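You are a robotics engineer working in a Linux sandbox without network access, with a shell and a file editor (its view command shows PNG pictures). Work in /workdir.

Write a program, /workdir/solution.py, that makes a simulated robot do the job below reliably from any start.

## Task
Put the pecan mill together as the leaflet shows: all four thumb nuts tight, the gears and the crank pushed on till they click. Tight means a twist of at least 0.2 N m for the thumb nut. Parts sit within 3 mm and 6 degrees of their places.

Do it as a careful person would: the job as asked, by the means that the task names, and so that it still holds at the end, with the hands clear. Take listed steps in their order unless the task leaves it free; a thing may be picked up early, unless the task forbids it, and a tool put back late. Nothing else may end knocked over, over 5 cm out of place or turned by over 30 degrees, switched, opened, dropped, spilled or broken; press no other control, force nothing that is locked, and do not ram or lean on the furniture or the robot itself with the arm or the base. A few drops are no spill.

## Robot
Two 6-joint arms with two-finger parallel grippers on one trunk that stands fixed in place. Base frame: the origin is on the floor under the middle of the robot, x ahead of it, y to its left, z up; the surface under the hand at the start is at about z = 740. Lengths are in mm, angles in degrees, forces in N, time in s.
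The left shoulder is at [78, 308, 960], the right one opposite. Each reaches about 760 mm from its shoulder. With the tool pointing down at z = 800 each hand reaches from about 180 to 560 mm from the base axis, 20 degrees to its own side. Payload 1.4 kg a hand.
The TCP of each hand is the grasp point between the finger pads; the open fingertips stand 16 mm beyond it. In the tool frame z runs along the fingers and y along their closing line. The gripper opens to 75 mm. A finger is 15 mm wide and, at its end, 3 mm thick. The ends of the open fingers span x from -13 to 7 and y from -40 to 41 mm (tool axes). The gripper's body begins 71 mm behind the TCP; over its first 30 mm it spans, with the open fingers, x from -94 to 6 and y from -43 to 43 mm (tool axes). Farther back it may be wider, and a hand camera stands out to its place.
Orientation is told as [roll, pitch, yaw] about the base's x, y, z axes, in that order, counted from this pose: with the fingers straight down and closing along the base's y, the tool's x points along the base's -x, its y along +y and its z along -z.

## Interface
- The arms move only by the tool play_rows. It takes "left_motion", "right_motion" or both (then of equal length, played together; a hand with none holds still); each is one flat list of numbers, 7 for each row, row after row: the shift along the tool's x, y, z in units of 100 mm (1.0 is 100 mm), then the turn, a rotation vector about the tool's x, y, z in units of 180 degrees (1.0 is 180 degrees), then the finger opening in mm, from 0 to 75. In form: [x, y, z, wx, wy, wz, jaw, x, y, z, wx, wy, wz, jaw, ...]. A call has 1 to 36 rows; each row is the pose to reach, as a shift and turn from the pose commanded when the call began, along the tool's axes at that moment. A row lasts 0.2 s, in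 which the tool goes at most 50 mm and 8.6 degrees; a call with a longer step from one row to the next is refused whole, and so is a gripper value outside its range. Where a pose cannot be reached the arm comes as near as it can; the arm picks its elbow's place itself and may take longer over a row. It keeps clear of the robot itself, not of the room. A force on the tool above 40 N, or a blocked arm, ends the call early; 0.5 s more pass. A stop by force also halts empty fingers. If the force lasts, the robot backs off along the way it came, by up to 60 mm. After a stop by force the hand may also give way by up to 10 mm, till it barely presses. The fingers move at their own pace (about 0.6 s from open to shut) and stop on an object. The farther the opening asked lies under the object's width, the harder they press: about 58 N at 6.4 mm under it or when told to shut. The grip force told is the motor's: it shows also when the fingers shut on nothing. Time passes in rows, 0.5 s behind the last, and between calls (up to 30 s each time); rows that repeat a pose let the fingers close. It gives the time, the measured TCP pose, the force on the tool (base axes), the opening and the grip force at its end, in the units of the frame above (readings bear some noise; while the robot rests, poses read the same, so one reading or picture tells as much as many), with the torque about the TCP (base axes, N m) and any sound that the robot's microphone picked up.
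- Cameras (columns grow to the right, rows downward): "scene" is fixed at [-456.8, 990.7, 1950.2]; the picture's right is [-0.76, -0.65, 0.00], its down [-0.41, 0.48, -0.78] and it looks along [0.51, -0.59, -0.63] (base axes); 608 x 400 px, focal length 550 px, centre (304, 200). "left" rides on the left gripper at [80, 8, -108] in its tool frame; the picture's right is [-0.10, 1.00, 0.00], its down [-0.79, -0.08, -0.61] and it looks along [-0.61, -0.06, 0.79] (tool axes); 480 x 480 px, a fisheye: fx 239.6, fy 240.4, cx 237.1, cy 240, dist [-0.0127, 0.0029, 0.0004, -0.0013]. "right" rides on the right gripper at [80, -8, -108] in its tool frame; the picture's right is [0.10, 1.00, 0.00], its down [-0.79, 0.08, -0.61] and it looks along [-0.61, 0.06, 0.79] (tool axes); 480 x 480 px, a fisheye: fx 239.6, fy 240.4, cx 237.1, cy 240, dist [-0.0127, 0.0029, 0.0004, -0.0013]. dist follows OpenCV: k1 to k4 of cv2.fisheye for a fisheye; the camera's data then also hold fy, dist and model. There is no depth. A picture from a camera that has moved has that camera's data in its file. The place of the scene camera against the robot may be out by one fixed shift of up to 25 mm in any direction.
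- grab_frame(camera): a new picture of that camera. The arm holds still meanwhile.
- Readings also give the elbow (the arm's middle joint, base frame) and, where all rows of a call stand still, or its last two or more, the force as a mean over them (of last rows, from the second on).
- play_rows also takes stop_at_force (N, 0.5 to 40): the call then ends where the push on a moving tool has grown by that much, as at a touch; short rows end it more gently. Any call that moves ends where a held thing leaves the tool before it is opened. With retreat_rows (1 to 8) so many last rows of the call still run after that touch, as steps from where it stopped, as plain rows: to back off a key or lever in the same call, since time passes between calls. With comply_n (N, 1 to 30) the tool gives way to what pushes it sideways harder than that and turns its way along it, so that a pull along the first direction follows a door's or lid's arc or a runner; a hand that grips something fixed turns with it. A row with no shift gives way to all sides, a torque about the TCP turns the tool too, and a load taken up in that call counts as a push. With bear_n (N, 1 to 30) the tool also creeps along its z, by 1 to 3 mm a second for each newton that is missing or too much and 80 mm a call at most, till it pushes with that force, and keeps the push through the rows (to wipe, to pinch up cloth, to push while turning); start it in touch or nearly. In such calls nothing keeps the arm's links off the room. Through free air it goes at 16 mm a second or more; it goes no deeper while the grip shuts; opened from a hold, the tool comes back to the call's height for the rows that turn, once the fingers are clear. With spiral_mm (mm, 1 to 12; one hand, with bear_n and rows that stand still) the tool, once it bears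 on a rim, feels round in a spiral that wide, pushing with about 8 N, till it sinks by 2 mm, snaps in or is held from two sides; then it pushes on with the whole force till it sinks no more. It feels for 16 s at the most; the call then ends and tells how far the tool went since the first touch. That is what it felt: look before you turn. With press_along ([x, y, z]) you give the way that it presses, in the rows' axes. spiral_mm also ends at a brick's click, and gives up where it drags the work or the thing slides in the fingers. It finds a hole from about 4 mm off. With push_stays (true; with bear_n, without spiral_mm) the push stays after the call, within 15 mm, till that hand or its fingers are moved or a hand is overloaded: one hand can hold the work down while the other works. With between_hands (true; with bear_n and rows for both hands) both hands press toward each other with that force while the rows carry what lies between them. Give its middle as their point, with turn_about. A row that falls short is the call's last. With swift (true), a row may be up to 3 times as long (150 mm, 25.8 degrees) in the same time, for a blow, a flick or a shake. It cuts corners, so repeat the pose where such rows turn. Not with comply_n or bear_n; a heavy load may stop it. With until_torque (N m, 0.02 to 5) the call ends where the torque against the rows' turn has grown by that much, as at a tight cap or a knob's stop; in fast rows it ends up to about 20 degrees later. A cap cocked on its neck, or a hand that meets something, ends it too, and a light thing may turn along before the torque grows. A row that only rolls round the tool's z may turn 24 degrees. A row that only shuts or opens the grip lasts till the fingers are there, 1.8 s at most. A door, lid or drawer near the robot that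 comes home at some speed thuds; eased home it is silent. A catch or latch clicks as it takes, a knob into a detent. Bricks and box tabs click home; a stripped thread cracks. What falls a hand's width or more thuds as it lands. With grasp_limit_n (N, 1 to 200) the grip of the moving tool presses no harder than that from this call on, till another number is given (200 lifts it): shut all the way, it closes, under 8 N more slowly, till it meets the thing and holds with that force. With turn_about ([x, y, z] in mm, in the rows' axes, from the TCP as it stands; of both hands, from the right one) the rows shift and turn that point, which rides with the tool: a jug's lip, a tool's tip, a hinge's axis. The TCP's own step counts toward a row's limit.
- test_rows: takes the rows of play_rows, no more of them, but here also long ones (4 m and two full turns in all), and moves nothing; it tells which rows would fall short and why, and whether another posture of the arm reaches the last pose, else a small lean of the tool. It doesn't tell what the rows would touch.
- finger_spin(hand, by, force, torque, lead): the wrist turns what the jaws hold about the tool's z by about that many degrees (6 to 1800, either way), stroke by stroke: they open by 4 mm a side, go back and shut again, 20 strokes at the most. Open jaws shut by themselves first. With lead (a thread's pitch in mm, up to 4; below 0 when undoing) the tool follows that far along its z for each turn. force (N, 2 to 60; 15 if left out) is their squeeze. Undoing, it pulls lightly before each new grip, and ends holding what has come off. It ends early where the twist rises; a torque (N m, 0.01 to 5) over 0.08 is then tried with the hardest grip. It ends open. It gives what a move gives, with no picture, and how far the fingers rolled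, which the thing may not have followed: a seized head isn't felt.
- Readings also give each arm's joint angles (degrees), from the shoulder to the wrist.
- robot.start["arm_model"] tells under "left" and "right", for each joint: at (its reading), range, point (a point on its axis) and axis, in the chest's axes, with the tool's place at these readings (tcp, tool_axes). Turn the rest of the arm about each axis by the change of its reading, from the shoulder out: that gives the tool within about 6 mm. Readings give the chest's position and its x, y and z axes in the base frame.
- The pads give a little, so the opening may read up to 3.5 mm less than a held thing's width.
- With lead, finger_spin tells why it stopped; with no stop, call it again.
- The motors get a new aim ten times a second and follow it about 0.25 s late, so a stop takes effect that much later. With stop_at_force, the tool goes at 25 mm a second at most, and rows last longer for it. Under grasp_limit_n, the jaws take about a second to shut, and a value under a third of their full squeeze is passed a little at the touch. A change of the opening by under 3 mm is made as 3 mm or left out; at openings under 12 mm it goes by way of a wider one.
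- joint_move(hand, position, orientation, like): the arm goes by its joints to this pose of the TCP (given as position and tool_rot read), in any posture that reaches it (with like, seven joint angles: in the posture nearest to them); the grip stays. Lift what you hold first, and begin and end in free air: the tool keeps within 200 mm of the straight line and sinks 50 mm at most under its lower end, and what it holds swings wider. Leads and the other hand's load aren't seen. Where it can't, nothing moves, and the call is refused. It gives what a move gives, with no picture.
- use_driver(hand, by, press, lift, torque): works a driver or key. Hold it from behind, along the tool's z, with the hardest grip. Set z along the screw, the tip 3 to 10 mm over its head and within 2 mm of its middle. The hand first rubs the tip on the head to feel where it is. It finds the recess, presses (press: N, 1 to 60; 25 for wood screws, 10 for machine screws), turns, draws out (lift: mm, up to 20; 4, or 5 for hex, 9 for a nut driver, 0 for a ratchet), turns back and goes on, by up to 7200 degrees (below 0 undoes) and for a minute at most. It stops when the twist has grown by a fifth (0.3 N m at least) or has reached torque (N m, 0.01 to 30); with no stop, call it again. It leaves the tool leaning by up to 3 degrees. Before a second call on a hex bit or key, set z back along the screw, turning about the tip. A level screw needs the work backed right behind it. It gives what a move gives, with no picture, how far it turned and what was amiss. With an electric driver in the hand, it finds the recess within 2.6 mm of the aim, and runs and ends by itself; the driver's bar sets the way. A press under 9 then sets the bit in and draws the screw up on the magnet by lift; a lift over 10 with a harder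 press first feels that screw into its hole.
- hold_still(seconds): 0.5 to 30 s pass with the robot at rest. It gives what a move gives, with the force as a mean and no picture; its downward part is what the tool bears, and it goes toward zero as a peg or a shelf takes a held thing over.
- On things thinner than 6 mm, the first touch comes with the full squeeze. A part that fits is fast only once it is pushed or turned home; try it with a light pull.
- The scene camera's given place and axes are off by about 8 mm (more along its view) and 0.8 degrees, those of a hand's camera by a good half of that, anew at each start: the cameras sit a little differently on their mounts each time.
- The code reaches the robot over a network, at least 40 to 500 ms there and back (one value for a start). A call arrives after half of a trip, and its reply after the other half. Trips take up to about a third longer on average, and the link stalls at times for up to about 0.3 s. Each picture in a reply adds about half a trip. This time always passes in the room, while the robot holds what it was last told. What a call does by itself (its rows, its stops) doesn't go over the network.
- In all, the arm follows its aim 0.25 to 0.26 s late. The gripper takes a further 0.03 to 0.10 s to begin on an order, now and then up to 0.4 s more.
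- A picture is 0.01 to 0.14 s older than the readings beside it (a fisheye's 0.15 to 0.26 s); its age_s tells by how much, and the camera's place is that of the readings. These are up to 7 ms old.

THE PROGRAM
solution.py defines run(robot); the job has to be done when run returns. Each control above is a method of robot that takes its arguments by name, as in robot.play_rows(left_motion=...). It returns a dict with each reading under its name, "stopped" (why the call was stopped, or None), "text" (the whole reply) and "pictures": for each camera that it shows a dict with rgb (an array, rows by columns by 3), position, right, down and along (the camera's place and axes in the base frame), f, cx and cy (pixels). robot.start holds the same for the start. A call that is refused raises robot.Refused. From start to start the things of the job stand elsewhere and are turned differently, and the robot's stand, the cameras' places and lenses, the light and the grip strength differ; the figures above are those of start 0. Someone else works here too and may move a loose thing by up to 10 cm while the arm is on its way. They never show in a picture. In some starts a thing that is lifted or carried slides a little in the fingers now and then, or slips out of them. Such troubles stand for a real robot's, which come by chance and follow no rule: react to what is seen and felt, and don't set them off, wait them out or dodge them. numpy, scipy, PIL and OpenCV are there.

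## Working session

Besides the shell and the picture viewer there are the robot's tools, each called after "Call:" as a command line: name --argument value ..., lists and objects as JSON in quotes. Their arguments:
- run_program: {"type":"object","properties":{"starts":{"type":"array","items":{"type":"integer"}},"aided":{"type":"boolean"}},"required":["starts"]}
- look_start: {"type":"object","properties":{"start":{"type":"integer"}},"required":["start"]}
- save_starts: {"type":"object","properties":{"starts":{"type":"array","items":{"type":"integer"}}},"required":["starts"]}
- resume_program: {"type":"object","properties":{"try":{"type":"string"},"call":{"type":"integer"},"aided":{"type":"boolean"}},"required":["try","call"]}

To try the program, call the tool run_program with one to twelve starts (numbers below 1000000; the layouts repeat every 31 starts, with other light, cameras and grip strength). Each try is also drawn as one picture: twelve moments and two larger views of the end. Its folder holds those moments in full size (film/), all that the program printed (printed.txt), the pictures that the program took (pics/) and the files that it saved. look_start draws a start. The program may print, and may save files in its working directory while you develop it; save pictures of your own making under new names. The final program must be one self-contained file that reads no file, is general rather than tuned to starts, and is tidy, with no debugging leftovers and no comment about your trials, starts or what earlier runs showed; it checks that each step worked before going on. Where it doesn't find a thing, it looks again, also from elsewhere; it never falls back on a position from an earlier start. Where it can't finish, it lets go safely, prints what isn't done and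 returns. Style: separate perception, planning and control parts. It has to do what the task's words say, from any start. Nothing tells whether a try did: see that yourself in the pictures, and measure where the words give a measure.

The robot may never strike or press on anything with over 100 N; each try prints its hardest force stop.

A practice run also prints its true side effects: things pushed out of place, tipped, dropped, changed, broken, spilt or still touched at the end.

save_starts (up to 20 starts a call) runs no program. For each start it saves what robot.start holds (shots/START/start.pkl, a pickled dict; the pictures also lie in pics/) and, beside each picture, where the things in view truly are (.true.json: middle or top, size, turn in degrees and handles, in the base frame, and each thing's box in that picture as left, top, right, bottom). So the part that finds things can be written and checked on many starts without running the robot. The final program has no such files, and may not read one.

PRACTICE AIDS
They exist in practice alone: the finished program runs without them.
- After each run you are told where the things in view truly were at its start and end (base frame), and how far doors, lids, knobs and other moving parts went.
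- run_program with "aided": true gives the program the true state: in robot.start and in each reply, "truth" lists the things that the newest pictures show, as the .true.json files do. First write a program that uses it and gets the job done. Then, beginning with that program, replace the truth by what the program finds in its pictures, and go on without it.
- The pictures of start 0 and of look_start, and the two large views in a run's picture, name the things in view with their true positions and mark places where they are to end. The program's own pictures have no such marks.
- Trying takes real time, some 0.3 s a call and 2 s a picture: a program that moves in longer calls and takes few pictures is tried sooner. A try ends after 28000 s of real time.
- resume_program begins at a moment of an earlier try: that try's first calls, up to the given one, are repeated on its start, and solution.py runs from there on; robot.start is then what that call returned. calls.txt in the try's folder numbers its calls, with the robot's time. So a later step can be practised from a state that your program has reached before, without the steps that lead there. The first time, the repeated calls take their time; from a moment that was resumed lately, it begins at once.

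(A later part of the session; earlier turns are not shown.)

```bash
cd /workdir; dev/tl.sh 044_start159 2740 2905; cat src/25_parts.py | sed -n 1,107p; cat src/60_control.py
```

```text
 2740   see crank 1.15 [0.1 2.5 -3.0 -0.2 -0.3 0.1]
 2742   see crank 1.06 [-0.2 1.8 0.6 0.4 -0.1 0.1]
 2751   shut [0.8 -1.1 0.2 0.2 0.1 -0.1] w 4.2
 2753   held 0.73  [-0.6 0.1 1.2 -1.0 5.7 -1.1] w 4.2
 2753 lay crank [387.0 -182.0 751.0]
 2757   held 0.78  [-0.1 -0.9 -0.2 1.5 9.3 0.5] w 4.2
 2762   down [4.8 0.7 0.3 -0.2 -0.1 -0.2]
 2768 take crank [387.0 -182.0 751.0] 1 cost 4.0 jaw 35 z [0.5 -0.3 -0.8]
 2773   route lacks 16 5 True
 2794   see crank 0.87 [0.2 -5.0 -3.5 -0.8 0.3 -0.3]
 2797   see crank 0.84 [0.0 1.2 0.7 -2.3 -0.4 -0.5]
 2808   missed [-11.4 -0.8 -2.2 -0.1 -1.6 -0.3]
 2812 TROUBLE the fingers have missed the crank @put_in>fetch>take>seize
 2814 take crank [386.0 -187.0 751.0] -1 cost 3.0 jaw 18 z [-0.0 0.1 -1.0]
 2814   route lacks 16 4 True
 2838   see crank 1.22 [0.4 1.2 -6.9 -1.5 -0.4 -0.1]
 2840   see crank 1.19 [-0.3 0.4 -1.3 -0.3 -0.2 0.3]
 2844   shut [-0.3 -0.2 1.2 -0.1 0.1 0.1] w 4.2
 2846   held 0.83  [0.2 -0.7 0.4 1.6 9.4 0.3] w 4.2
 2846 lay crank [417.0 -171.0 751.0]
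 2851   held 0.78  [-0.2 0.2 1.5 -0.5 6.4 -0.8] w 4.2
 2856   down [5.0 1.3 0.4 0.2 -0.1 -0.1]
 2862 take crank [417.0 -171.0 751.0] 1 cost 3.9 jaw 35 z [0.6 -0.2 -0.8]
 2881   see crank 0.9 [-1.2 -0.7 1.5 2.0 0.6 -0.2]
 2884   see crank 0.9 [-0.9 1.1 -0.4 -0.1 0.3 -0.3]
 2895   missed [-12.2 -5.9 -4.3 1.1 -1.1 -0.9]
 2899 TROUBLE the fingers have missed the crank @put_in>fetch>take>seize
 2901 take crank [416.0 -170.0 751.0] 1 cost 7.7 jaw 35 z [0.7 -0.2 -0.7]
# ---------------------------------------------------------------- the kit and the hand
# The mill's axes: origin on the bench under the rollers' gap, x along the mill, -y to its front, z up.

TABLE = 740.0
FLOOR, SILL, TOP, STUD_TOP = 5.5, 89.3, 149.4, 169.2
SLOT_Y, AXLE_X, AXLE_Z, PLATE = 44.0, 20.0, 114.2, 4.0
STUDS = [(x, y) for y in (44.0, -44.0) for x in (-74.0, 74.0)]
LEVEL = spin(X, 90)  # lays a z axis level, pointing to the front
SIGNS = (1, -1)


def frame_pieces():
    pieces = [box((-100, 100), (-76, 64), (2, FLOOR)), box((-40, 40), (-53, -35), (54.5, SILL)),
              box((-40, 40), (35, 53), (FLOOR, SILL))]
    for i in SIGNS:
        pieces.append(box((i * 44, i * 50), (-35, 35), (FLOOR, TOP)))
        for j in SIGNS:
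            pieces += [box((i * 40, i * 88), (j * 35, j * 53), (FLOOR, TOP)),
                       box((i * 34.7, i * 40), (j * 49.5, j * 53), (SILL, TOP)),
                       box((i * 34.7, i * 40), (j * 35, j * 38.5), (SILL, TOP))]
    return pieces + [barrel(2.7, (TOP, STUD_TOP), stud) for stud in STUDS]


def bearing_pieces(paint, height, notched_on_top):
    notched, plain, sense = (height, 0, -1) if notched_on_top else (0, height, 1)
    arcs = [circle(5.6, 0, 6, (x, notched), (0, 180 * sense))[:, :2] for x in (AXLE_X, -AXLE_X)]
    face = np.vstack([(-39, plain), (39, plain), (39, notched), *arcs, (-39, notched), (-39, plain)])
    edges = [line(np.insert(face, 1, y, axis=1)) for y in (-5, 5)]
    edges += [line([(x, -5, z), (x, 5, z)]) for x, z in face[:-1] if abs(z - notched) < 0.1 or z == plain]
    return [Piece(box((-39, 39), (-5, 5), (0, height)).corners, paint=paint)] + edges


def box_pieces():
    walls = [box((-35.5, 35.5), ys, (2, 44)) for ys in ((-41, -37.8), (54.8, 58))]
    walls += [box((i * 32.3, i * 35.5), (-37.8, 54.8), (2, 44)) for i in SIGNS]
    knob = [barrel(3.2, (41, 50), (0, 22)).moved(LEVEL), barrel(8, (50, 58.3), (0, 22)).moved(LEVEL)]
    return painted("wooden", box((-35.5, 35.5), (-41, 58), (0, 2)), *walls) + painted("brass", *knob)


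def roller_pieces(paint, crank_end):
    shaft = [barrel(4.8, (-53, -32.4), rims=(True, False)), barrel(4.8, (32.4, 55), rims=(False, False)),
             barrel(3.9, (55, 73), rims=(False, not crank_end))] + [barrel(2.9, (73, 90), rims=(False, True))] * crank_end
    return [piece.moved(LEVEL) for piece in painted(paint, barrel(18, (-32.4, 32.4))) + painted("grey", *shaft)]


def cradle_pieces():
    """What the rollers lie on, in the axes of either roller."""
    return [box((-20, 20), (i * 38, i * 49), (-29, -3)) for i in SIGNS]


def sheet(xs, ys, zs):
    """A thin slab, of which only the upper edges show."""
    slab = box(xs, ys, zs)
    return Piece(slab.corners, slab.edges[4:8])


def hopper_pieces():
    def strip(half, z):
        return np.array([(-half, -half, z), (half, -half, z), (half - 3.2, 3.2 - half, z), (3.2 - half, 3.2 - half, z)])

    walls = [prism(strip(29, PLATE), strip(39.1, 59.5)).moved(spin(Z, 90 * k)) for k in range(4)]
    holes = [line(circle(3.6, PLATE, 12, stud)) for stud in STUDS] + [line(circle(19.7, PLATE))]
    return painted("grey", sheet((-88, 88), (-53, 53), (0, PLATE)), *walls) + holes


def guard_pieces():
    bars = [sheet((-25, 25), (y - 2, y + 2), (0, 4)).moved(spin(Z, a)) for y in (-23, 0, 23) for a in (0, 90)]
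    return painted("white", barrel(6.8, (27.5, 44.5)), barrel(2.9, (4, 27.5)), *bars)


def lid_pieces():
    return painted("brown", barrel(12, (25, 36)), barrel(6.4, (13, 25))) + [box((-41, 41), (-41, 41), (8.5, 13))]


def gear_pieces(paint):
    return painted(paint, barrel(18.9, (0, 9)), barrel(10.1, (9, 20))) + [line(circle(4, 20, 12)), line(circle(21.5, 9, 40))]


def nut_pieces():
    return painted("black", barrel(13.1, (5, 17)), Piece(barrel(6, (0, 5)).corners)) + [line(circle(2.8, 17, 12))]


def crank_pieces():
    handle = barrel(6.5, (4.5, 29), (0, -59), 10.2, (True, False)), barrel(10.2, (29, 46), (0, -59), 7.8, (False, True))
    return painted("brown", *handle) + painted("grey", barrel(10.6, (0, 16)), box((-6.3, 6.3), (-64, 0), (0.5, 4.5)))


# A finger's sections, in tool axes: z, its sloping back's x, its straight front's x, its thickness.
FINGER = [(15.5, -6, 5, 2.6), (8, -12.5, 6.5, 2.8), (0, -19.3, 7, 3.9), (-10, -25.7, 7, 5.4), (-20, -32.1, 7, 8.6),
          (-30, -40.6, 7, 13), (-40, -49.3, 7, 17.2), (-50, -61.1, 7, 21.3), (-60, -80, 7, 23.7)]


@lru_cache(maxsize=64)
def hand_shape(jaw):
    """The fingers at an opening and the gripper's body, as the hand's own camera sees them."""
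    pieces = [Piece(box((-94, 7), (-50, 50), (-101, -62)).corners)]
    for side in SIGNS:
        rings = [np.array([(front, side * (jaw / 2 + relief), z), (front, side * (jaw / 2 + thick), z),
                           (back, side * (jaw / 2 + relief + 2), z), (back, side * (jaw / 2 + relief), z)])
                 for z, back, front, thick in FINGER for relief in [max(0, -20 - z) / 20]]
        pieces += [Piece(np.vstack(pair)) for pair in zip(rings, rings[1:])]
        pieces += [line([r[1] for r in rings[:-1]]), line([r[3] for r in rings[:-2]]), line(rings[0][:2])]
    return Shape(pieces, 1.5)


FRAME, CRADLE = Shape(frame_pieces(), 4.0), Shape(cradle_pieces())
CHEST = Shape([Piece(box((60, 155), (y, y + 110), (825, 895)).corners) for y in range(-440, 440, 110)])
# ---------------------------------------------------------------- control: one arm

FRICTION = np.array([0.22, 0.7, 0.42, 0.45, 0.45, 0.45])  # degrees by which each joint trails its aim


class Trouble(Exception):
    """A step has not worked out."""


class Stopped(Trouble):
    """The robot has ended a move early."""


class NoWay(Trouble):
    """A hand cannot get to a pose."""


class OutOfReach(Trouble):
    """The hands cannot work at a seat as the mill stands."""


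class Awkward(Trouble):
    """A step has not worked out in a way that the arm's posture may have to do with."""


class MillAstray(Trouble):
    """The mill does not show where it should."""


class PartAstray(Trouble):
    def __init__(self, part):
        super().__init__(f"the {part.kind.name} is not where it was")
        self.part = part


class Link:
    """The robot, with its newest readings and the sounds that it has heard."""

    def __init__(self, robot):
        self.robot, self.reply, self.heard = robot, robot.start, ""

    def play(self, **arguments):
        """Plays rows. Gives why they have ended early, if they have."""
        self.reply = self.robot.play_rows(**arguments)
        self.heard += "".join(line for line in self.reply["text"].splitlines() if "heard" in line)
        count_call(self.reply)  #D
        return self.reply["stopped"] or next((line for line in self.reply["text"].splitlines() if "out of reach" in line), None)

    @property
    def clicked(self):
        return "snap" in self.heard or "click" in self.heard

    def move(self, hand, tool, joints):
        """Sends a hand to a pose by its joints. False if the robot refuses."""
        angles = Rotation.from_matrix(tool[:3, :3] * (-1, 1, -1)).as_euler("xyz", degrees=True)
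        try:
            self.reply = self.robot.joint_move(hand=hand, position=tool[:3, 3].tolist(), orientation=angles.tolist(),
                                               like=np.insert(joints, 2, 0).tolist())
        except self.robot.Refused:
            log("  refused", str(sys.exc_info()[1])[:150])  #D
            return False
        count_call(self.reply)  #D
        return not self.reply["stopped"]

    def picture(self, camera):
        count_call(None)  #D
        return self.robot.grab_frame(camera=camera)["pictures"][camera]


class Hand:
    """One arm and its gripper. Poses are true ones.

    Rows count from `aim`, which is what the soft joints were last told. It is `adrift` while it is known but roughly.
    """

    def __init__(self, link, name):
        self.link, self.name, self.side, self.jaw, self.hold = link, name, SIDES[name], OPEN, None
        self.aim, self.goal, self.adrift, self.trim = self.joints, self.joints, True, np.zeros(6)
        self.bumps, self.lookouts = [], []  # joint positions at which it has been stopped, and from which it has looked round
        self.arm = Arm(self.side, inv(self.read_pose) @ camera_pose(link.reply["pictures"][name]))

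    def read(self, what):
        return np.array(self.link.reply[f"{self.name}_{what}"], float)

    @property
    def read_pose(self):
        rotation = Rotation.from_euler("xyz", self.read("tool_rot"), degrees=True).as_matrix()
        return pose(self.read("position"), rotation * (-1, 1, -1))

    @property
    def joints(self):
        told = np.delete(self.read("joint angles"), 2)
        return told + np.clip(np.nan_to_num(solve(self.side, self.read_pose) - told), -0.05, 0.05)

    @property
    def tool(self):
        return self.arm.tool(self.joints)

    @property
    def lag(self):
        return gap(self.tool, self.arm.tool(self.goal))[0]

    @property
    def width(self):
        return float(self.read("grip_width"))

    def twist(self, axis):
        """The torque that the hand bears about the z axis of a pose."""
        lever = (self.tool - axis)[:3, 3] / 1000
        return (self.read("wrist_torque") + np.cross(lever, self.read("force"))) @ axis[:3, 2]

    def rows(self, aims, jaws):
        here = inv(chain(self.side, self.aim)[1])
        steps = pose_step(here @ chain(self.side, np.array(aims))[1])
        return np.c_[steps / (100, 100, 100, 180, 180, 180), jaws].ravel().tolist()

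    def fine_steps(self, aims, last, millimetres=48.0, degrees=8.4):
        """For each aim the steps through joint space, each short enough for a row, that lead to it."""
        steps = []
        for aim in aims:
            for count in range(1, 200):
                way = last + np.linspace(0, 1, count + 1)[:, None] * (aim - last)
                tools = chain(self.side, way)[1]
                far, wide = gap(tools[:-1], tools[1:])
                if far.max() < millimetres and wide.max() < degrees:
                    break
            steps.append(way[1:])
            last = aim
        return steps

    def play(self, aims, jaw=None):
        """Runs through joint aims, with one opening for all or for each."""
        steps = self.fine_steps(np.clip(aims, LIMITS[:, 0], LIMITS[:, 1]), self.aim)
        jaws = np.broadcast_to(np.clip(self.jaw if jaw is None else jaw, 0, OPEN), len(steps))
        aims, jaws = np.vstack(steps), np.repeat(jaws, [len(s) for s in steps])
        for k in range(0, len(aims), 36):
            rows = slice(k, k + 36)
            stop = self.link.play(**{f"{self.name}_motion": self.rows(aims[rows], jaws[rows])})
            if stop:
                log("  STOP", self.name, "at", self.joints, "rows", aims[rows][0], aims[rows][-1], [l for l in self.link.reply["text"].splitlines() if "reach" in l or "stop" in l][:2])  #D
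                self.note_stop(stop, np.vstack([self.aim, aims[rows]]), jaws[rows])
                raise Stopped(f"the {self.name} arm stopped: {stop}")
            self.aim, self.jaw = aims[rows][-1], float(jaws[rows][-1])

    def note_stop(self, stop, aims, jaws):
        """Works out what the arm has last been told when rows through some aims have ended early."""
        row = min(int(re.findall(r"row (\d+)", f"{stop} row {len(jaws)}")[0]), len(jaws))
        self.aim, self.goal, self.jaw, self.adrift = self.joints, self.joints, float(jaws[row - 1]), True
        if not self.link.reply["stopped"]:  # the row has fallen short
            way = np.linspace(aims[row - 1], aims[row], 11)
            self.aim = way[np.linalg.norm(way - self.joints, axis=1).argmin()]
        self.anchor(self.straining(self.joints, np.zeros(3)))

    def anchor(self, aim):
        """Sets an aim near by outright, if the robot allows it."""
        if self.link.move(self.name, chain(self.side, aim)[1], aim):
            log("  anchor", self.name, self.aim - aim, self.joints - aim)  #D
            self.aim, self.adrift = aim, False

    def straining(self, joints, force, torque=(0, 0, 0)):
        """The aim at which the arm bears its load at a joint position, and exerts a force and a torque."""
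        if np.isnan(joints).any():
            raise Awkward(f"the {self.name} arm is too short")
        weight, centre = self.hold.load if self.hold else (0.0, np.zeros(3))
        lever = chain(self.side, joints)[1][:3, :3] @ centre / 1000
        return strained(self.side, joints, force + weight * Z, torque + np.cross(lever, weight * Z)) + self.trim

    def follow(self, way, force=(0, 0, 0), jaw=None):
        """Runs through joint positions, aiming beyond each by the joints' friction."""
        aims, at, lead = [], self.joints, np.zeros(6)
        for joints in way:
            moving = abs(joints - at) > 0.08
            at, lead = np.where(moving, joints, at), np.where(moving, np.sign(joints - at) * FRICTION, lead)
            aims.append(self.straining(joints, force) + lead)
        self.goal = np.array(way[-1])
        self.play(aims, jaw)

    def travel(self, waypoints, jaw=None, pace=35.0):
        """Goes through joint waypoints, so many mm a row, slowing down at each. The fingers move on the later half of the way."""
        self.trim, way = np.zeros(6), [self.goal]
        if self.adrift:
            self.anchor(self.straining(self.joints, np.zeros(3)))
        for steps in self.fine_steps(waypoints, self.goal, pace, pace / 5.4):
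            way += list(steps[:-1])
            way += [way[-1] + (steps[-1] - way[-1]) * share for share in (0.55, 0.8, 0.93, 1.0)]
        self.follow(way[1:], jaw=None if jaw is None else np.where(np.arange(1, len(way)) < len(way) / 2, self.jaw, jaw))
        if self.adrift or self.lag > 15:
            self.anchor(self.aim)
        if self.lag > 30:
            self.goal = self.joints
            raise Stopped(f"the {self.name} arm is held back")

    def retrace(self, waypoints):
        """Takes note of where the arm has been stopped on a way, and goes back a little along it."""
        steps = np.vstack([joint_line(a, b) for a, b in zip(waypoints, waypoints[1:])])
        self.bumps.append(self.joints)
        self.travel([steps[max(np.linalg.norm(steps - self.joints, axis=1).argmin() - 8, 0)]], pace=14)

    def glide(self, *tools, pace=4.0, **options):
        """Moves the tool straight through poses, so many mm a row."""
        way = []
        for start, end in zip([self.arm.tool(self.goal), *tools], tools):
            far, wide = gap(start, end)
            way += [blend(start, end, s) for s in np.linspace(0, 1, int(max(far, 2 * wide) / pace) + 2)[1:]]
        self.follow(self.arm.joints(np.array(way + way[-1:])), **options)

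    def arrive(self, tool, way_in, within=0.8):
        """Comes to a pose along a short way, again and again, trimming the aim by what it misses."""
        across = np.eye(3) - 0.75 * np.outer(unit(way_in), unit(way_in))
        for _ in range(4):
            self.glide(shift(*-way_in) @ tool, tool, pace=3)
            if np.linalg.norm(across @ (self.tool - tool)[:3, 3]) < within:
                break
            self.trim = np.clip(self.trim + 0.8 * (self.goal - self.joints), -1, 1)

    def lean(self, tool, force, torque=(0, 0, 0)):
        """Builds up a push at a pose."""
        goal = self.arm.joints(tool)
        last, aim, self.goal = self.aim, self.straining(goal, force, torque), goal
        self.play([last + (aim - last) * min(1, k / 4) for k in range(1, 7)])

    def relax(self):
        """Stops pushing, where the hand is."""
        self.trim = np.zeros(6)
        with suppress(Stopped):
            self.lean(self.tool, np.zeros(3))

    def grip(self, jaw):
        self.play([self.aim] * 2, jaw)

    def withdraw(self, distance=50.0):
        """Draws back along the fingers, as far as the arm allows."""
        tools = backed(self.arm.tool(self.goal)[None], np.linspace(0, distance, 11))[0]
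        free = (leeway(self.arm.joints(tools)) > 0) & (clearance(carried(tools, hand_balls(OPEN)), [(ROBOT, np.eye(4))], floor=0) > -3)
        with suppress(Stopped):
            self.glide(tools[max(np.cumprod(free).sum() - 1, 0)], pace=6)

    def release(self, jaw):
        """Lets go of something that stands firm, and draws back."""
        self.relax()
        with suppress(Stopped):
            self.grip(jaw)
        self.withdraw()

    def look(self):
        return View(self.link.picture(self.name), self.arm, self.width)


class Hold:
    """A part in a hand: the grip as it was meant, as it was taken, and as the newest picture shows it."""

    def __init__(self, arm, part, grip, miss):
        self.arm, self.part, self.kind, self.meant = arm, part, part.kind, grip
        self.taken = grip.tool @ step_pose(miss * (1, 0, 1, 0, 1, 0))  # shutting fingers centre a part and square it
        self.grip, self.cost, self.matches, self.lost = grip._replace(tool=self.taken), 0.0, [], False
        self.doubt = 2.0 if part.kind in (WHITE, BLUE) else 1.0  # bearings show only their narrow sides

    @property
    def load(self):
        return self.kind.weight, apply(inv(self.grip.tool), self.kind.shape.centre)
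```

```bash
cd /workdir; ls runs/044_start159 | grep -E "^n(28[6-9]|29[0-4])" | head -30; ls runs/044_start159/film; grep -E "TRUE|true" runs/044_start159/log.txt | tail -3; cat dev/pick.py dev/pics.py dev/st.py; cat src/50_planning.py
```

```text
n2881_175.jpg
n2884_176.jpg
n2908_177.jpg
n2910_178.jpg
n2932_179.jpg
n2934_180.jpg
00_0s.png
01_284s.png
02_445s.png
03_794s.png
04_1105s.png
05_1451s.png
06_1781s.png
07_2135s.png
08_2394s.png
09_2728s.png
10_3180s.png
11_3249s.png
 3201   confirm finger guard 1.08 [0.9 -1.7 -1.2 -1.1 -1.6 0.0] [TRUE [[-0.1 -1.0 177.0] -89 0 [895.0 940.0]]]
 3231   mouth [1.5 0.5 242.8] [TRUE [[1.9 0.1 241.0] -89 1 [962.0 999.0]]]
 3242   confirm hopper lid 1.18 [1.4 0.3 -1.8 0.6 0.2 0.4] [TRUE [[-0.1 -0.0 221.0] -89 0 [943.0 979.0]]]
import sys,glob,re,cv2,numpy as np
# pick.py out cols crop(x0,y0,x1,y1|-) scale run:time[:k] ...
out,cols,crop,sc=sys.argv[1],int(sys.argv[2]),sys.argv[3],float(sys.argv[4]); ims=[]
for a in sys.argv[5:]:
    r,t,*k=a.split(':'); fs=sorted(glob.glob(f'/workdir/runs/{r}/n*.jpg')); d=[abs(int(re.search(r'n(\d+)_',f.split('/')[-1]).group(1))-int(t)) for f in fs]
    c=[f for f,x in zip(fs,d) if x==min(d)]; im=cv2.imread(c[int(k[0]) if k else -1]); head=im[:34,:480].copy()
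    if crop!='-': x0,y0,x1,y1=map(int,crop.split(',')); im=im[y0:y1,x0:x1].copy(); w=min(480,im.shape[1]); im[:34,:w]=head[:,:w]
    ims.append(cv2.resize(im,None,fx=sc,fy=sc,interpolation=cv2.INTER_AREA))
while len(ims)%cols: ims.append(ims[0]*0)
cv2.imwrite(out,np.vstack([np.hstack(ims[i:i+cols]) for i in range(0,len(ims),cols)]),[1,85])
exec(open('/workdir/dev/st.py').read())
import json,re
from PIL import Image
def pics_of(run):
    t=[float(l.split()[1]) for l in open(f'runs/{run}/calls.txt') if l[0].isdigit() and 'grab_frame' in l]
    fs=sorted(glob.glob(f'runs/{run}/pics/*.png'),key=lambda f:int(os.path.basename(f).split('_')[0]))
    fs=[f for f in fs if not os.path.basename(f).startswith('000')]
    assert len(fs)==len(t),(len(fs),len(t))
    return [(a,f) for a,f in zip(t,fs) if 'scene' not in f]
def view_of(shop,f,width):
    p=json.load(open(f[:-4]+'.json')); p['rgb']=np.array(Image.open(f).convert('RGB'))
    return View(p,shop.hands['right' in f].arm,width)
def views_until(shop,run,t,n,width=4): return [view_of(shop,f,width) for a,f in pics_of(run) if a<t+1.2][-n:]
def view_at(shop,run,t,width): return views_until(shop,run,t,1,width)[0]
def state_at(run,t):
    k=[int(l.split()[2]) for l in open(f'runs/{run}/log.txt') if ' STEP ' in l and float(l.split()[0])<=t][-1]
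    return state(run,max(k,1))
# load a dev state offline:  shop=state('033_start96',2)
import sys,glob,types,os
os.chdir('/workdir')
M=types.ModuleType('solution'); sys.modules['solution']=M
src='\n'.join(open(f).read() for f in sorted(glob.glob('/workdir/src/*.py')))+open('/workdir/dev/w.py').read()
exec(compile(src,'sol','exec'),globals())
def log(*a,**k): print(*[_f(x) for x in a])
def note(*a): pass
print=_print
def state(run,k): return _load(None,glob.glob(f'/workdir/runs/{run}*/state{k:02d}.z')[0])[0]
# ---------------------------------------------------------------- planning: clearances, grips and routes

ROBOT = Shape([Piece(p.corners) for p in [box((-90, 171), (-455, 455), (810, 910)), box((-80, 85), (-90, 90), (890, 1700))]
               + [barrel(80, (890, 1040), arm_base(side)[:2]) for side in SIGNS]])  # with the distance that it keeps from itself
BARRED = 1e4  # the cost of a step that is not clear


class Balls:
    """Balls as an obstacle."""

    def __init__(self, balls):
        self.balls = balls
        self.corners = np.vstack([balls[:, :3] - balls[:, 3:], balls[:, :3] + balls[:, 3:]])

    def depth(self, points):
        return (cdist(points, self.balls[:, :3]) - self.balls[:, 3]).min(axis=1)


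def arm_balls(side, joints):
    """Balls along the forearm and the wrist, and round the wrist's motor."""
    stations, radii = (1, 1.25, 1.5, 1.75, 2, 2.5, 3.5, 4), (52, 52, 52, 52, 52, 52, 36, 37)
    centres = np.maximum(1 - abs(np.subtract.outer(stations, range(5))), 0) @ chain(side, joints)[0]
    return np.concatenate([centres, np.broadcast_to(np.c_[list(radii)], centres.shape[:-1] + (1,))], axis=-1)


def arm_body(side, joints, tool, balls, margin=20.0):
    """An arm with its hand's balls as an obstacle to the other arm. The robot keeps a margin round the bulky parts."""
    balls = np.vstack([carried(tool, balls), arm_balls(side, joints)])
    balls[:, 3] += margin * (balls[:, 3] > 12.5)
    return Balls(balls), np.eye(4)


def clearance(balls, obstacles, enough=30.0, floor=TABLE):
    """For each set of balls its least distance from the bench top and the obstacles (shapes with their places)."""
    least = np.minimum(enough, (balls[..., 2] - balls[..., 3]).min(axis=-1) - floor)
    low, high = (balls[..., :3] - balls[..., 3:]).min(axis=1) - enough, (balls[..., :3] + balls[..., 3:]).max(axis=1) + enough
    for shape, place in obstacles:
        corners = apply(place, shape.corners)
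        sets = np.flatnonzero((least > -3) & np.all((low < corners.max(0)) & (high > corners.min(0)), axis=1))
        if len(sets):
            local, radii = apply(inv(place), balls[sets, :, :3]), balls[sets, :, 3]
            room = np.maximum(shape.corners.min(0) - local, local - shape.corners.max(0)).max(axis=-1) - radii
            near = room < least[sets, None]
            room[near] = np.maximum(room[near], shape.depth(local[near]) - radii[near])
            least[sets] = np.minimum(least[sets], room.min(axis=-1))
    return least


def strain(arm, ways, jaw, obstacles, least=1.0):
    """How awkward each way (a row of tool poses) is for an arm: infinite where it cannot be gone."""
    joints = arm.joints(ways)
    room = leeway(joints).min(axis=-1) - np.where(np.ptp(joints, axis=-2).max(axis=-1) > 70, 99, 0)
    free = np.where(room > max(1.5 + least, 0.5), 30.0, -99.0)
    for k in range(ways.shape[1]):
        left = np.flatnonzero(free > least)
        for some in np.array_split(left, len(left) // 200 + 1) if len(left) else ():
            balls = np.concatenate([carried(ways[some, k], hand_balls(jaw)), arm_balls(arm.side, joints[some, k])], axis=1)
            free[some] = np.minimum(free[some], clearance(balls, obstacles))
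    return np.where(free > least, 8 / np.maximum(room, 1) + 4 / np.maximum(free - least + 1.5, 1), np.inf)


def shifted(tools, steps):
    """Each tool pose moved by each of the steps (base axes)."""
    return np.array([shift(*step) for step in steps]) @ tools[:, None]


def backed(tools, distances):
    """Each tool pose drawn back along its fingers by each of the distances."""
    return tools[:, None] @ np.array([shift(z=-d) for d in distances])


def joint_line(a, b):
    """Joint positions, two degrees apart, from one to another."""
    return np.linspace(a, b, int(abs(np.subtract(b, a)).max() / 2) + 2)


def route(arm, start, goal, balls, obstacles, bumps, chance, laden):
    """Joint waypoints to a goal that keep a hand's balls clear, and by how much their room falls short of ample.

    Bumps are joint positions at which the arm has been stopped. A laden hand keeps low. The waypoints are None if no way is found.
    """
    def room(joints):
        free = clearance(np.concatenate([carried(arm.tool(joints), balls), arm_balls(arm.side, joints)], axis=1), obstacles)
        return np.min([free] + [2 * abs(joints - bump).max(axis=1) - 6 for bump in bumps], axis=0)

    @lru_cache(maxsize=None)
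    def rate(a, b):
        steps = joint_line(a, b)
        needs = np.min([end + 1.5 * abs(steps - joints).max(axis=1) - 2 for end, joints in zip(ends, (start, goal))], axis=0)
        free = room(steps)
        lack = np.maximum(np.minimum(needs, 25) - free, 0)
        high = np.maximum(arm.tool(steps)[:, 2, 3] - max(ceiling, TABLE + 110), 0).sum() / 25 if laden else 0
        return np.sum(lack ** 2) / 4 + high + BARRED * np.sum(free < np.minimum(needs, 4)), lack.max()

    def cost(way, limit=np.inf):
        total = np.linalg.norm(np.diff(way, axis=0), axis=1).sum() + 10 * len(way)
        for leg in sorted(zip(way, way[1:]), key=lambda leg: np.linalg.norm(np.subtract(*leg))):
            total += rate(*leg)[0] if total < limit else 0
        return total

    def exits(end):
        tool = arm.tool(end)
        steps = [70 * Z, 150 * Z, 220 * Z, -70 * tool[:3, 2], 150 * Z - 70 * unit((tool[:3, 3] - arm_base(arm.side)) * (1, 1, 0))]
        legs = [[end - lift * np.eye(6)[1]] for lift in (8, 18, 32)]
        legs += [arm.joints(shifted(tool[None], [step / 2, step])[0]) for step in steps]
        return [[end]] + [[end, *leg] for leg in legs if leeway(np.array(leg)).min() > min(2, leeway(end))]

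    def detour(way):
        k = chance.integers(1, len(way))
        joints = np.add(way[k - 1], chance.random() * np.subtract(way[k], way[k - 1]))
        joints += chance.normal((0, -0.7, 0, 0, 0, 0)) * chance.choice((5, 14))
        return [*way[:k], np.clip(joints, LIMITS[:, 0] + 3, LIMITS[:, 1] - 3), *way[k + chance.integers(1 + (k + 1 < len(way))):]]

    ends, ceiling, best = room(np.array([start, goal])), arm.tool(np.array([start, goal]))[:, 2, 3].max(), (np.inf, None)
    ways = [out + in_[::-1] for out in exits(start) for in_ in exits(goal)]
    for count in range(len(ways) + 200):
        if count >= len(ways) and best[0] < cost(best[1], 0) + (30 if count < len(ways) + 50 else BARRED):
            break
        way = [tuple(joints) for joints in (ways[count] if count < len(ways) else detour(best[1]))]
        best = min(best, (cost(way, best[0]), way), key=lambda option: option[0])
    return np.array(best[1][1:]) if best[0] < BARRED else None, max(rate(*leg)[1] for leg in zip(best[1], best[1][1:]))


SURVEY = np.array([[-28, 11, 99, 71, 90, -28], [-21, 40, 57, 71, 89, 59], [14, 38, 60, 67, 91, -76],
                   [42, 32, 68, 68, 91, -28], [26, 39, 58, 68, 89, 66], [21, 7, 103, 70, 90, 21]], float)
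PARK = np.array([-45, 0, 105, 70, 90, -15], float)
OVERHEAD = 955.0


Outlook = namedtuple("Outlook", "distances pitches lowest")
GAZE = Outlook((250, 300, 360), (-50, -35, -20, -5, 10), TABLE + 120)
CLOSE = GAZE._replace(distances=(170, 220, 280))
SIDELONG = Outlook((165, 195), (-57, -46, -35), TABLE + 55)


def lookouts(arm, target, outlook):
    """Joint positions at which a hand's camera sees a spot clear of the fingers."""
    sight = np.array([-0.31, 0, 0.95])
    tools = np.array([pose(target, turn(Z, yaw) @ turn(Y, 180 + pitch) @ turn(X, roll)) @ shift(*-far * sight - arm.mount[:3, 3])
                      for yaw in range(0, 360, 20) for pitch in outlook.pitches for roll in (-30, -15, 0, 15, 30)
                      for far in outlook.distances])
    joints = arm.joints(tools)
    balls = np.concatenate([carried(tools, hand_balls(75)), arm_balls(arm.side, joints)], axis=1)
    return joints[(leeway(joints) > 6) & ((balls[..., 2] - balls[..., 3]).min(axis=1) > outlook.lowest - 18)]


def spread_out(choices, taken, count):
    """So many of the choices, each as unlike the taken ones as can be."""
    taken = list(taken)
    for _ in range(count if len(choices) else 0):
        taken.append(choices[np.linalg.norm(choices[:, None] - np.array(taken), axis=2).min(axis=1).argmax()])
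        yield taken[-1]
```

```bash
cd /workdir; python3 dev/pick.py v/a.jpg 3 - 1 044_start159:2884 044_start159:2910 044_start159:2934; cat src/52_transfer.py
```

```text
# ---------------------------------------------------------------- planning: taking parts to their seats

Pick = namedtuple("Pick", "cost arm grip part place jaw")  # place: the part's, turned as the grip wants it
Put = namedtuple("Put", "cost hold place taker")  # taker: the other hand's pick, or None if the part is laid down
NO_PUT = Put(np.inf, None, None, None)
PICK_SLACK, SEAT_SLACK = 14, 5  # by how much the fingers open beyond a part's width
BRACE_JAW = 18
USUAL_PUSH = 22.0  # N, to click a gear on


def before(seat, mill):
    """The robot and the mill, as it is when a seat's turn comes."""
    earlier = LEAFLET[:LEAFLET.index(seat)] if seat in LEAFLET else []
    return [(ROBOT, np.eye(4)), (FRAME, mill)] + [(other.kind.shape, mill @ other.place) for other in earlier]


def grip_strains(arm, grips, places, ways, slack, obstacles, wanted=True, least=1.0):
    """For each grip on a part and each place of the part, the strain of the way that goes with them."""
    strains = np.full((len(grips), len(places)), np.inf)
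    tools, widths, _ = map(np.array, zip(*grips))
    for width in set(widths):
        some = np.flatnonzero((widths == width) & wanted)
        poses = (places @ tools[some, None]).reshape(-1, 4, 4)
        found = np.full(len(poses), np.inf)
        reached = np.flatnonzero(leeway(arm.joints(poses)) > 0) if len(some) else []
        if len(reached):
            found[reached] = strain(arm, ways(poses[reached]), min(OPEN, width + slack), obstacles, least)
        strains[some] = found.reshape(len(some), len(places))
    return strains


def bench_strains(arm, grips, places, obstacles, wanted=True, least=1.0, slack=PICK_SLACK):
    def ways(tools):
        return np.concatenate([backed(tools, (0, 15, 35, 55)), shifted(tools, [40 * Z])], axis=1)

    return grip_strains(arm, grips, places, ways, slack, obstacles, wanted, least)


def bracing(push):
    """The force with which a hand holds the mill against a push."""
    return -push * np.clip(0.8 - 11.2 / np.linalg.norm(push), 0, 0.4) - 14 * Z


def braces(arm, mill, other, poses):
    """The poses at which a hand can hold the seated hopper, their strains, and their room from the other arm as it pushes at some poses.

    The robot keeps the arms' aims apart, which lie far beyond the hands then.
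    """
    def bulk(one, joints):
        return np.concatenate([carried(one.tool(joints), hand_balls(BRACE_JAW)[-26::2]), arm_balls(one.side, joints)], axis=1)

    def room(a, b):
        gaps = cdist(a.reshape(-1, 4)[:, :3], b.reshape(-1, 4)[:, :3]) - a.reshape(-1, 4)[:, 3:] - b.reshape(-1, 4)[:, 3]
        return gaps.reshape(a.shape[:2] + b.shape[:2]).min(axis=(1, 3))

    places, push = mill @ HOPPER_SEAT.place @ HOPPER.turns, USUAL_PUSH * mill[:3, 1]
    strains = bench_strains(arm, HOPPER.grips, places, before(HOPPER_SEAT, mill))
    tools = (places @ np.array([grip.tool for grip in HOPPER.grips])[:, None])[np.isfinite(strains)]
    holding, pushing = arm.joints(tools), other.joints(poses)
    aims = strained(arm.side, holding, bracing(push)), strained(other.side, pushing, push)
    rooms = np.minimum(room(bulk(arm, holding), bulk(other, pushing)) - 10, room(bulk(arm, aims[0]), bulk(other, aims[1])))
    return tools, strains[np.isfinite(strains)] + np.maximum(10 - leeway(aims[0]), 0) / 5, rooms


def plan_braces(arm, mill, other, tool):
    """Poses, in the mill's axes, at which a hand can steady the mill; first those far from the other arm."""
    tools, strains, rooms = braces(arm, mill, other, tool[None])
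    return [inv(mill) @ tools[k] for k in np.argsort(strains - np.minimum(rooms[:, 0], 90) / 12) if rooms[k, 0] > -15]


def seat_strains(arm, grips, seat, mill, obstacles, wanted=True, least=1.0):
    steps = np.vstack([np.outer((0, 0.15, 0.3, 0.65), seat.lead * seat.out), seat.hover]) @ mill[:3, :3].T

    def ways(tools):
        return np.concatenate([shifted(tools, steps), backed(tools, (20, 50))], axis=1)

    strains = grip_strains(arm, grips, mill @ seat.stops, ways, SEAT_SLACK, obstacles, wanted, least)
    if seat in PRESS_SEATS:
        tools = (mill @ seat.stops @ np.array([grip.tool for grip in grips])[:, None])[np.isfinite(strains)]
        room = braces(Arm(-arm.side, arm.mount), mill, arm, tools)[2].max(axis=0, initial=-30)
        strains[np.isfinite(strains)] += np.maximum(55 - room, 0) / 12
    return strains


def grip_costs(kind):
    return np.array([grip.cost for grip in kind.grips])


def seat_costs(arms, seat, mill, obstacles):
    """For each arm and each grip, what it takes to bring a part into its seat."""
    return np.array([seat_strains(arm, seat.kind.grips, seat, mill, obstacles, seat.serving).min(axis=1)
                     for arm in arms]) + grip_costs(seat.kind)


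def onward_costs(arms, seat, bench, *without):
    """The costs of seating a part as the bench is now, but for some loose parts."""
    costs = seat_costs(arms, seat, bench.mill, bench.obstacles(*without))
    for arm, spurned in bench.spurned:
        costs[arms.index(arm), [grip is spurned for grip in seat.kind.grips]] += 5
    return costs


def picks(arms, part, obstacles, onward=None):
    """The ways to pick a part up, the best first, given what each arm's grips cost from there on."""
    kind, found = part.kind, []
    places = part.place @ kind.turns
    tools = places @ np.array([grip.tool for grip in kind.grips])[:, None]
    shunned = sum(4 * (np.add(*gap(tool, tools)) < 22) for tool in part.tried)
    for arm, costs in zip(arms, [grip_costs(kind)] * len(arms) if onward is None else onward):
        strains = bench_strains(arm, kind.grips, places, obstacles, np.isfinite(costs)) + costs[:, None] + shunned
        found += [Pick(row.min(), arm, grip, part, places[row.argmin()], min(OPEN, grip.width + PICK_SLACK))
                  for grip, row in zip(kind.grips, strains) if row.min() < np.inf]
    return sorted(found, key=lambda pick: pick.cost)


def headroom(kind, place, tool, jaw):
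    """How far open fingers can sink from a pose before they touch a lying part or the bench; None if that is far."""
    drops = np.arange(-3, 12.5, 0.5)
    floor = apply(place, kind.shape.corners)[:, 2].min()
    free = clearance(carried(shifted(tool[None], np.outer(drops, -Z))[0], hand_balls(jaw)), [(kind.shape, place)], floor=floor)
    return drops[np.argmax(free < 0.2)] if free[0] > 0.2 > free.min() else None


def skewed_picks(arms, part, obstacles):
    """Picks for a part that no hand can meet squarely: the fingers come askew and turn it as they shut."""
    kind, found = part.kind, []
    around = obstacles + [(kind.shape, part.place)]
    for angle in range(12, kind.skew_limit + 1, 12):
        skews = np.array([shift(z=8) @ spin(axis, angle) @ shift(z=-8) for axis in circle(1, 0, 12)[:-1, [0, 2, 1]]])
        for grip in kind.grips:
            places = (part.place @ kind.turns[:, None] @ grip.tool @ skews @ inv(grip.tool)).reshape(-1, 4, 4)
            for arm in arms:
                row = bench_strains(arm, [grip], places, around, slack=PICK_SLACK + 0.6 * angle)[0] + grip.cost + angle / 8
                if row.min() < np.inf:
                    found.append(Pick(row.min(), arm, grip, part, places[row.argmin()], min(OPEN, grip.width + PICK_SLACK + 0.6 * angle)))
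        if len(found) > 3:
            break
    return sorted(found, key=lambda pick: pick.cost)


def any_picks(arms, part, obstacles):
    return some_of(picks(arms, part, obstacles) or skewed_picks(arms, part, obstacles))


def some_of(holds, count=24):
    """The best holds and an even choice of the others."""
    return holds[:count // 3] + holds[count // 3::len(holds) // (count - count // 3) + 1]


def resting_places(part, room, near):
    """Free places for a part to lie in, spot by spot, from a point outward. One that has tumbled may lie as it did."""
    kind = part.kind
    rests = [rest for rest in kind.rests if apply(rest.place, kind.shape.corners)[:, 2].min() < 10]
    rests += [rest for rest in kind.tumbles if rest.place[2, :3] @ part.place[2, :3] > 0.95]
    turned = np.array([spin(Z, yaw) @ rest.place for rest in rests for yaw in np.arange(0, max(rest.period, 1), 20)])
    outlines = carried(turned, kind.balls[::3])[..., :2]
    spots, rooms = CELLS[::3, ::3].reshape(-1, 2), room[::3, ::3].ravel()
    order = np.argsort(np.linalg.norm(spots - near, axis=1) - 2 * np.minimum(rooms, kind.shape.radius + 35))
    spots = spots[order[rooms[order] > 20]]
    while len(spots):
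        spot, free = spots[0], room[cell_of(outlines + spots[0])].min(axis=1) > 16
        spots = spots[np.linalg.norm(spots - spot, axis=1) > 45 * free.any()]
        if free.any():
            yield shift(*spot, TABLE) @ turned[free]


def plan_rest(arms, holds, onward, room, near, obstacles, least=1.0):
    """The best of some holds and a place to lay the part down in, from where there are many ways to take it on."""
    best, kind = NO_PUT, holds[0].part.kind
    for count, places in enumerate(resting_places(holds[0].part, room, near)):
        alike = (places[:, None] @ kind.turns).reshape(-1, 4, 4)
        there = np.full((len(holds), len(alike)), np.inf)
        for arm in arms:
            own = [k for k, hold in enumerate(holds) if hold.arm is arm]
            if own:
                there[own] = bench_strains(arm, [holds[k].grip for k in own], alike, obstacles, least=least)
        there += np.array([hold.cost for hold in holds])[:, None]
        reached = np.isfinite(there).any(axis=0).reshape(len(places), -1).any(axis=1).repeat(len(kind.turns))
        if reached.any():
            on = np.vstack([bench_strains(arm, kind.grips, alike[reached], obstacles, np.isfinite(costs)) + costs[:, None]
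                            for arm, costs in zip(arms, onward)]).reshape(len(arms) * len(kind.grips), -1, len(kind.turns))
            costs = there[:, reached] - 0.5 * np.logaddexp.reduce(-2 * on, axis=(0, 2)).repeat(len(kind.turns))
            k, place = np.unravel_index(costs.argmin(), costs.shape)
            if costs[k, place] < best.cost:
                best = Put(costs[k, place], holds[k], alike[reached][place], None)
        if best.cost < 3 + count or count > (24 if best.hold else 70):
            break
    return best


def offering_poses(arm):
    """Poses of a hand that holds a part out to the other one, above the mill."""
    tools = np.array([pose((x, y * arm.side, 1070), turn(Z, -yaw * arm.side) @ turn(Y, pitch) @ turn(Z, roll))
                      for x in (360, 440) for y in (-40, 40) for yaw in (0, 30, 60, 90)
                      for pitch in (70, 95, 120, 145) for roll in range(0, 360, 20)])
    return tools[leeway(arm.joints(tools)) > 8]


def finger_sweep(tool, width, jaw):
    """A hand's balls as it holds a part at a pose, and as it comes or goes with its fingers open."""
    return np.array([carried(tool, hand_balls(width)), *carried(backed(tool[None], (0, 25, 55))[0], hand_balls(jaw))])


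def plan_meeting(arms, kind, hold, onward, obstacles):
    """A place in the air where the other hand can take a held part with a grip that takes it on."""
    giver, taker = arms if hold.arm is arms[0] else arms[::-1]
    costs = onward[arms.index(taker)]
    ways = [(costs[k], kind.grips[k], turn_) for k in some_of([k for k in np.argsort(costs) if costs[k] < np.inf])
            for turn_ in kind.turns[::len(kind.turns) // 12 or 1]]
    giving = np.vstack(finger_sweep(hold.grip.tool, hold.grip.width, min(OPEN, hold.grip.width + 8)))
    offers, options = offering_poses(giver), []
    for cost, grip, turn_ in ways:
        jaw = min(OPEN, grip.width + PICK_SLACK)
        room = clearance(finger_sweep(turn_ @ grip.tool, grip.width, jaw), [(Balls(giving), np.eye(4))], floor=-np.inf).min()
        if room > 5:
            places = offers @ inv(hold.grip.tool) @ turn_
            free = leeway(taker.joints(backed(places @ grip.tool, (0, 55)))).min(axis=1)
            options += [(cost + 12 / room + 20 / free[k], offers[k], grip, places[k], jaw) for k in np.argsort(-free)[:4] if free[k] > 6]
    for cost, offer, grip, place, jaw in sorted(options, key=lambda option: option[0])[:40]:
        body = arm_body(giver.side, giver.joints(offer), offer, hand_balls(OPEN)[-26:], 10)
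        strains = (strain(giver, backed(offer[None], (0, 50)), OPEN, obstacles, 10)
                   + strain(taker, backed((place @ grip.tool)[None], (0, 25, 55)), jaw, obstacles + [body], 10))
        if strains[0] < np.inf:
            place_ = offer @ inv(hold.grip.tool)
            return Put(hold.cost + cost + strains[0], hold, place_, Pick(cost, taker, grip, Part(kind, place_), place, jaw))
    return NO_PUT


def relay_costs(arms, part, onward, obstacles):
    """For each arm and some of a part's grips, what it takes to hand the part over to a grip that takes it on."""
    kind, costs = part.kind, np.full(np.shape(onward), np.inf)
    for side, arm in enumerate(arms):
        for k in some_of(list(np.argsort(grip_costs(kind))), 15):
            costs[side, k] = plan_meeting(arms, kind, Pick(0, arm, kind.grips[k], part, None, 0), onward, obstacles).cost
    return costs


def plan_regrasp(arms, bench, holds, onward, obstacles, least=1.0):
    """How to come from one of some holds to a grip that takes a part on: by way of the bench, or from hand to hand."""
    part = holds[0].part
    kind, near = part.kind, (part.place[:2, 3] + (380, 0)) / 2
    room = bench.room([part], kind is not BOX and BOX_SEAT not in bench.seated and footprint((LANE, bench.mill)))
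    for relayed in (False, True):
        costs = relay_costs(arms, part, onward, obstacles) if relayed else onward
        best = NO_PUT if kind in ROLLERS else plan_rest(arms, holds, costs, room, near, obstacles, least)
        for hold in some_of(holds, 9):
            if best.cost > 9 + 9 * relayed:
                best = min(best, plan_meeting(arms, kind, hold, costs, obstacles), key=lambda put: put.cost)
        if best.hold:
            return best
    later = np.where(np.isfinite(onward).any(axis=1, keepdims=True), 16, 26) + grip_costs(kind)
    return plan_rest(arms, holds, np.minimum(onward, later), room, near, obstacles, least)


def plan_fetch(arms, bench, seat):
    """The pick that starts a part on its way to a seat, straight if that can be; None if there is none."""
    parts = [part for part in bench.loose if part.kind is seat.kind]
    onward = onward_costs(arms, seat, bench, *parts)
    for clutter in (bench.clutter, []) if onward.min() < np.inf else ():
        straight = [pick for part in parts for pick in picks(arms, part, bench.obstacles(part) + clutter, onward)[:1]]
        if straight:
            return min(straight, key=lambda pick: pick.cost)
        for part in parts:
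            holds = any_picks(arms, part, bench.obstacles(part) + clutter)
            put = plan_regrasp(arms, bench, holds, onward, bench.obstacles(part) + clutter) if holds else NO_PUT
            if put.hold and (put.taker or sum(gap(put.place, put.hold.place)) > 30):
                return put.hold
    return None


def find_blocker(arms, bench, seat):
    """A loose part without which the next one could be picked up and seated."""
    parts = [part for part in bench.loose if part.kind is seat.kind]
    spots = [part.place for part in parts] + [bench.mill @ shift(*seat.out * seat.lead) @ seat.place]
    for other in sorted(bench.loose, key=lambda other: min(gap(other.place, spot)[0] for spot in spots))[:len(parts) + 5]:
        if (seat_costs(arms, seat, bench.mill, bench.obstacles(other, *parts)).min() < np.inf
                and any(any_picks(arms, part, bench.obstacles(other, part)) for part in parts if part is not other)):
            return other
    return None


Rake = namedtuple("Rake", "cost arm tool step")
RAKE_HOVER = 10


def summit(shape, place):
    """A spot on the top of a lying thing: near its middle, and rather toward the middle of the bench."""
    offsets = np.mgrid[-60:61:2, -60:61:2, 0:1].reshape(3, -1).T
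    spots = np.r_[apply(place, shape.centre)[:2], apply(place, shape.corners)[:, 2].max()] + offsets
    ratings = np.linalg.norm(offsets, axis=1) + 0.8 * np.linalg.norm(spots[:, :2] - (420, 0), axis=1)
    return spots[np.argmin(ratings + 99 * (shape.depth(apply(inv(place), spots - 4 * Z)) > 0))]


def plan_rake(arms, bench, part):
    """A stroke of a shut hand that, pressing on a part's top, draws it to where it can be picked up; or None."""
    shape, obstacles = part.kind.shape, bench.obstacles(part)
    tools = np.array([pose(summit(shape, part.place), turn(Z, yaw)) @ shift(7, 0, 2) @ spin(Y, 90 + slope) @ spin(Z, roll) @ shift(z=-15.5)
                      for yaw in range(0, 360, 15) for slope in (22, 28, 36, 45, 55) for roll in range(0, 360, 90)])
    room, rakes = bench.room([part]), []
    for step in (length * turn(Z, angle) @ X for angle in range(0, 360, 30) for length in (45, 75)):
        lane = room[footprint((shape, part.place), (shape, shift(*step) @ part.place))].min()
        ways = shifted(tools, [0 * Z, step / 2, step, step + 30 * Z])
        ways = np.concatenate([backed(shift(z=RAKE_HOVER) @ tools, (55, 0)), ways], axis=1)
        for arm in arms:
            costs = strain(arm, ways, 0, obstacles) + tools[:, :3, 2] @ (2 * unit(step) - 3 * Z) + 12 / (lane + 4)
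            rakes.append(Rake(costs.min(), arm, tools[costs.argmin()], step))
    rakes = [rake for rake in sorted(rakes, key=lambda rake: rake.cost) if rake.cost < np.inf]
    for plan in (picks, any_picks):
        for rake in rakes[:12]:
            if plan(arms, Part(part.kind, shift(*0.7 * rake.step) @ part.place), obstacles):
                return rake
    return next(iter(rakes), None)


def best_stop(hold, seat, bench):
    """The place in its seat, in the mill's axes, that a part is brought to the most easily as it is held; or None."""
    if not seat.serves(hold.meant) or gap(hold.meant.tool, hold.grip.tool)[1] > 15 and seat in PRESS_SEATS:
        return None
    strains = sum(seat_strains(hold.arm, [grip], seat, bench.mill, bench.obstacles(), least=least)[0] / 2
                  for grip, least in ((hold.meant, -0.3), (hold.grip, -2.5)))
    hanging = 1 - seat.stops[:, 2, 1] if seat.kind is CRANK else 0
    return seat.stops[np.argmin(strains + hanging)] if strains.min() < np.inf else None


Sweep = namedtuple("Sweep", "rating arm tools entry")  # the hand comes down from above one of the poses
SWEEP_STEP, SWEEP_JAW, SWEEP_HOVER = 7.5, 34, 30


def plan_sweep(arms, seat, mill, obstacles):
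    """The hand and its poses, in the mill's axes, for the best clockwise stroke on a nut that has come down."""
    best = Sweep(-np.inf, None, None, 0)
    turns = np.array([spin(Z, -angle) for angle in np.arange(0, 450, SWEEP_STEP)])
    for grip in [g for g in pinches((0, 0, 11), Y, 26, ((0, 0, 8.5),)) if g.tool[2, 2] < -0.7]:
        tools = seat.place @ turns @ grip.tool
        for arm in arms:
            strains, entries = [strain(arm, shifted(mill @ tools, np.outer(heights, Z)), SWEEP_JAW, obstacles, least)
                                for heights, least in (((0, 8), 2.0), ((18, SWEEP_HOVER), 0.0))]
            smooth, run = abs(np.diff(arm.joints(mill @ tools), axis=0, prepend=0)).max(axis=1) < 4 * SWEEP_STEP, 0
            for k in range(len(tools)):
                run = (run * smooth[k] + 1) * np.isfinite(strains[k])
                length = min(run, 12)
                first = k + 1 - (run + length) // 2
                chosen = slice(first, first + length)
                if length > 3 and entries[chosen].min() < np.inf:
                    rating = np.log(length - 2) - 0.9 * np.arccos(-grip.tool[2, 2]) - 0.1 * strains[chosen].mean()
                    if rating > best.rating:
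                        best = Sweep(rating, arm, tools[chosen], entries[chosen].argmin())
    return best
```

View /workdir/v/a.jpg

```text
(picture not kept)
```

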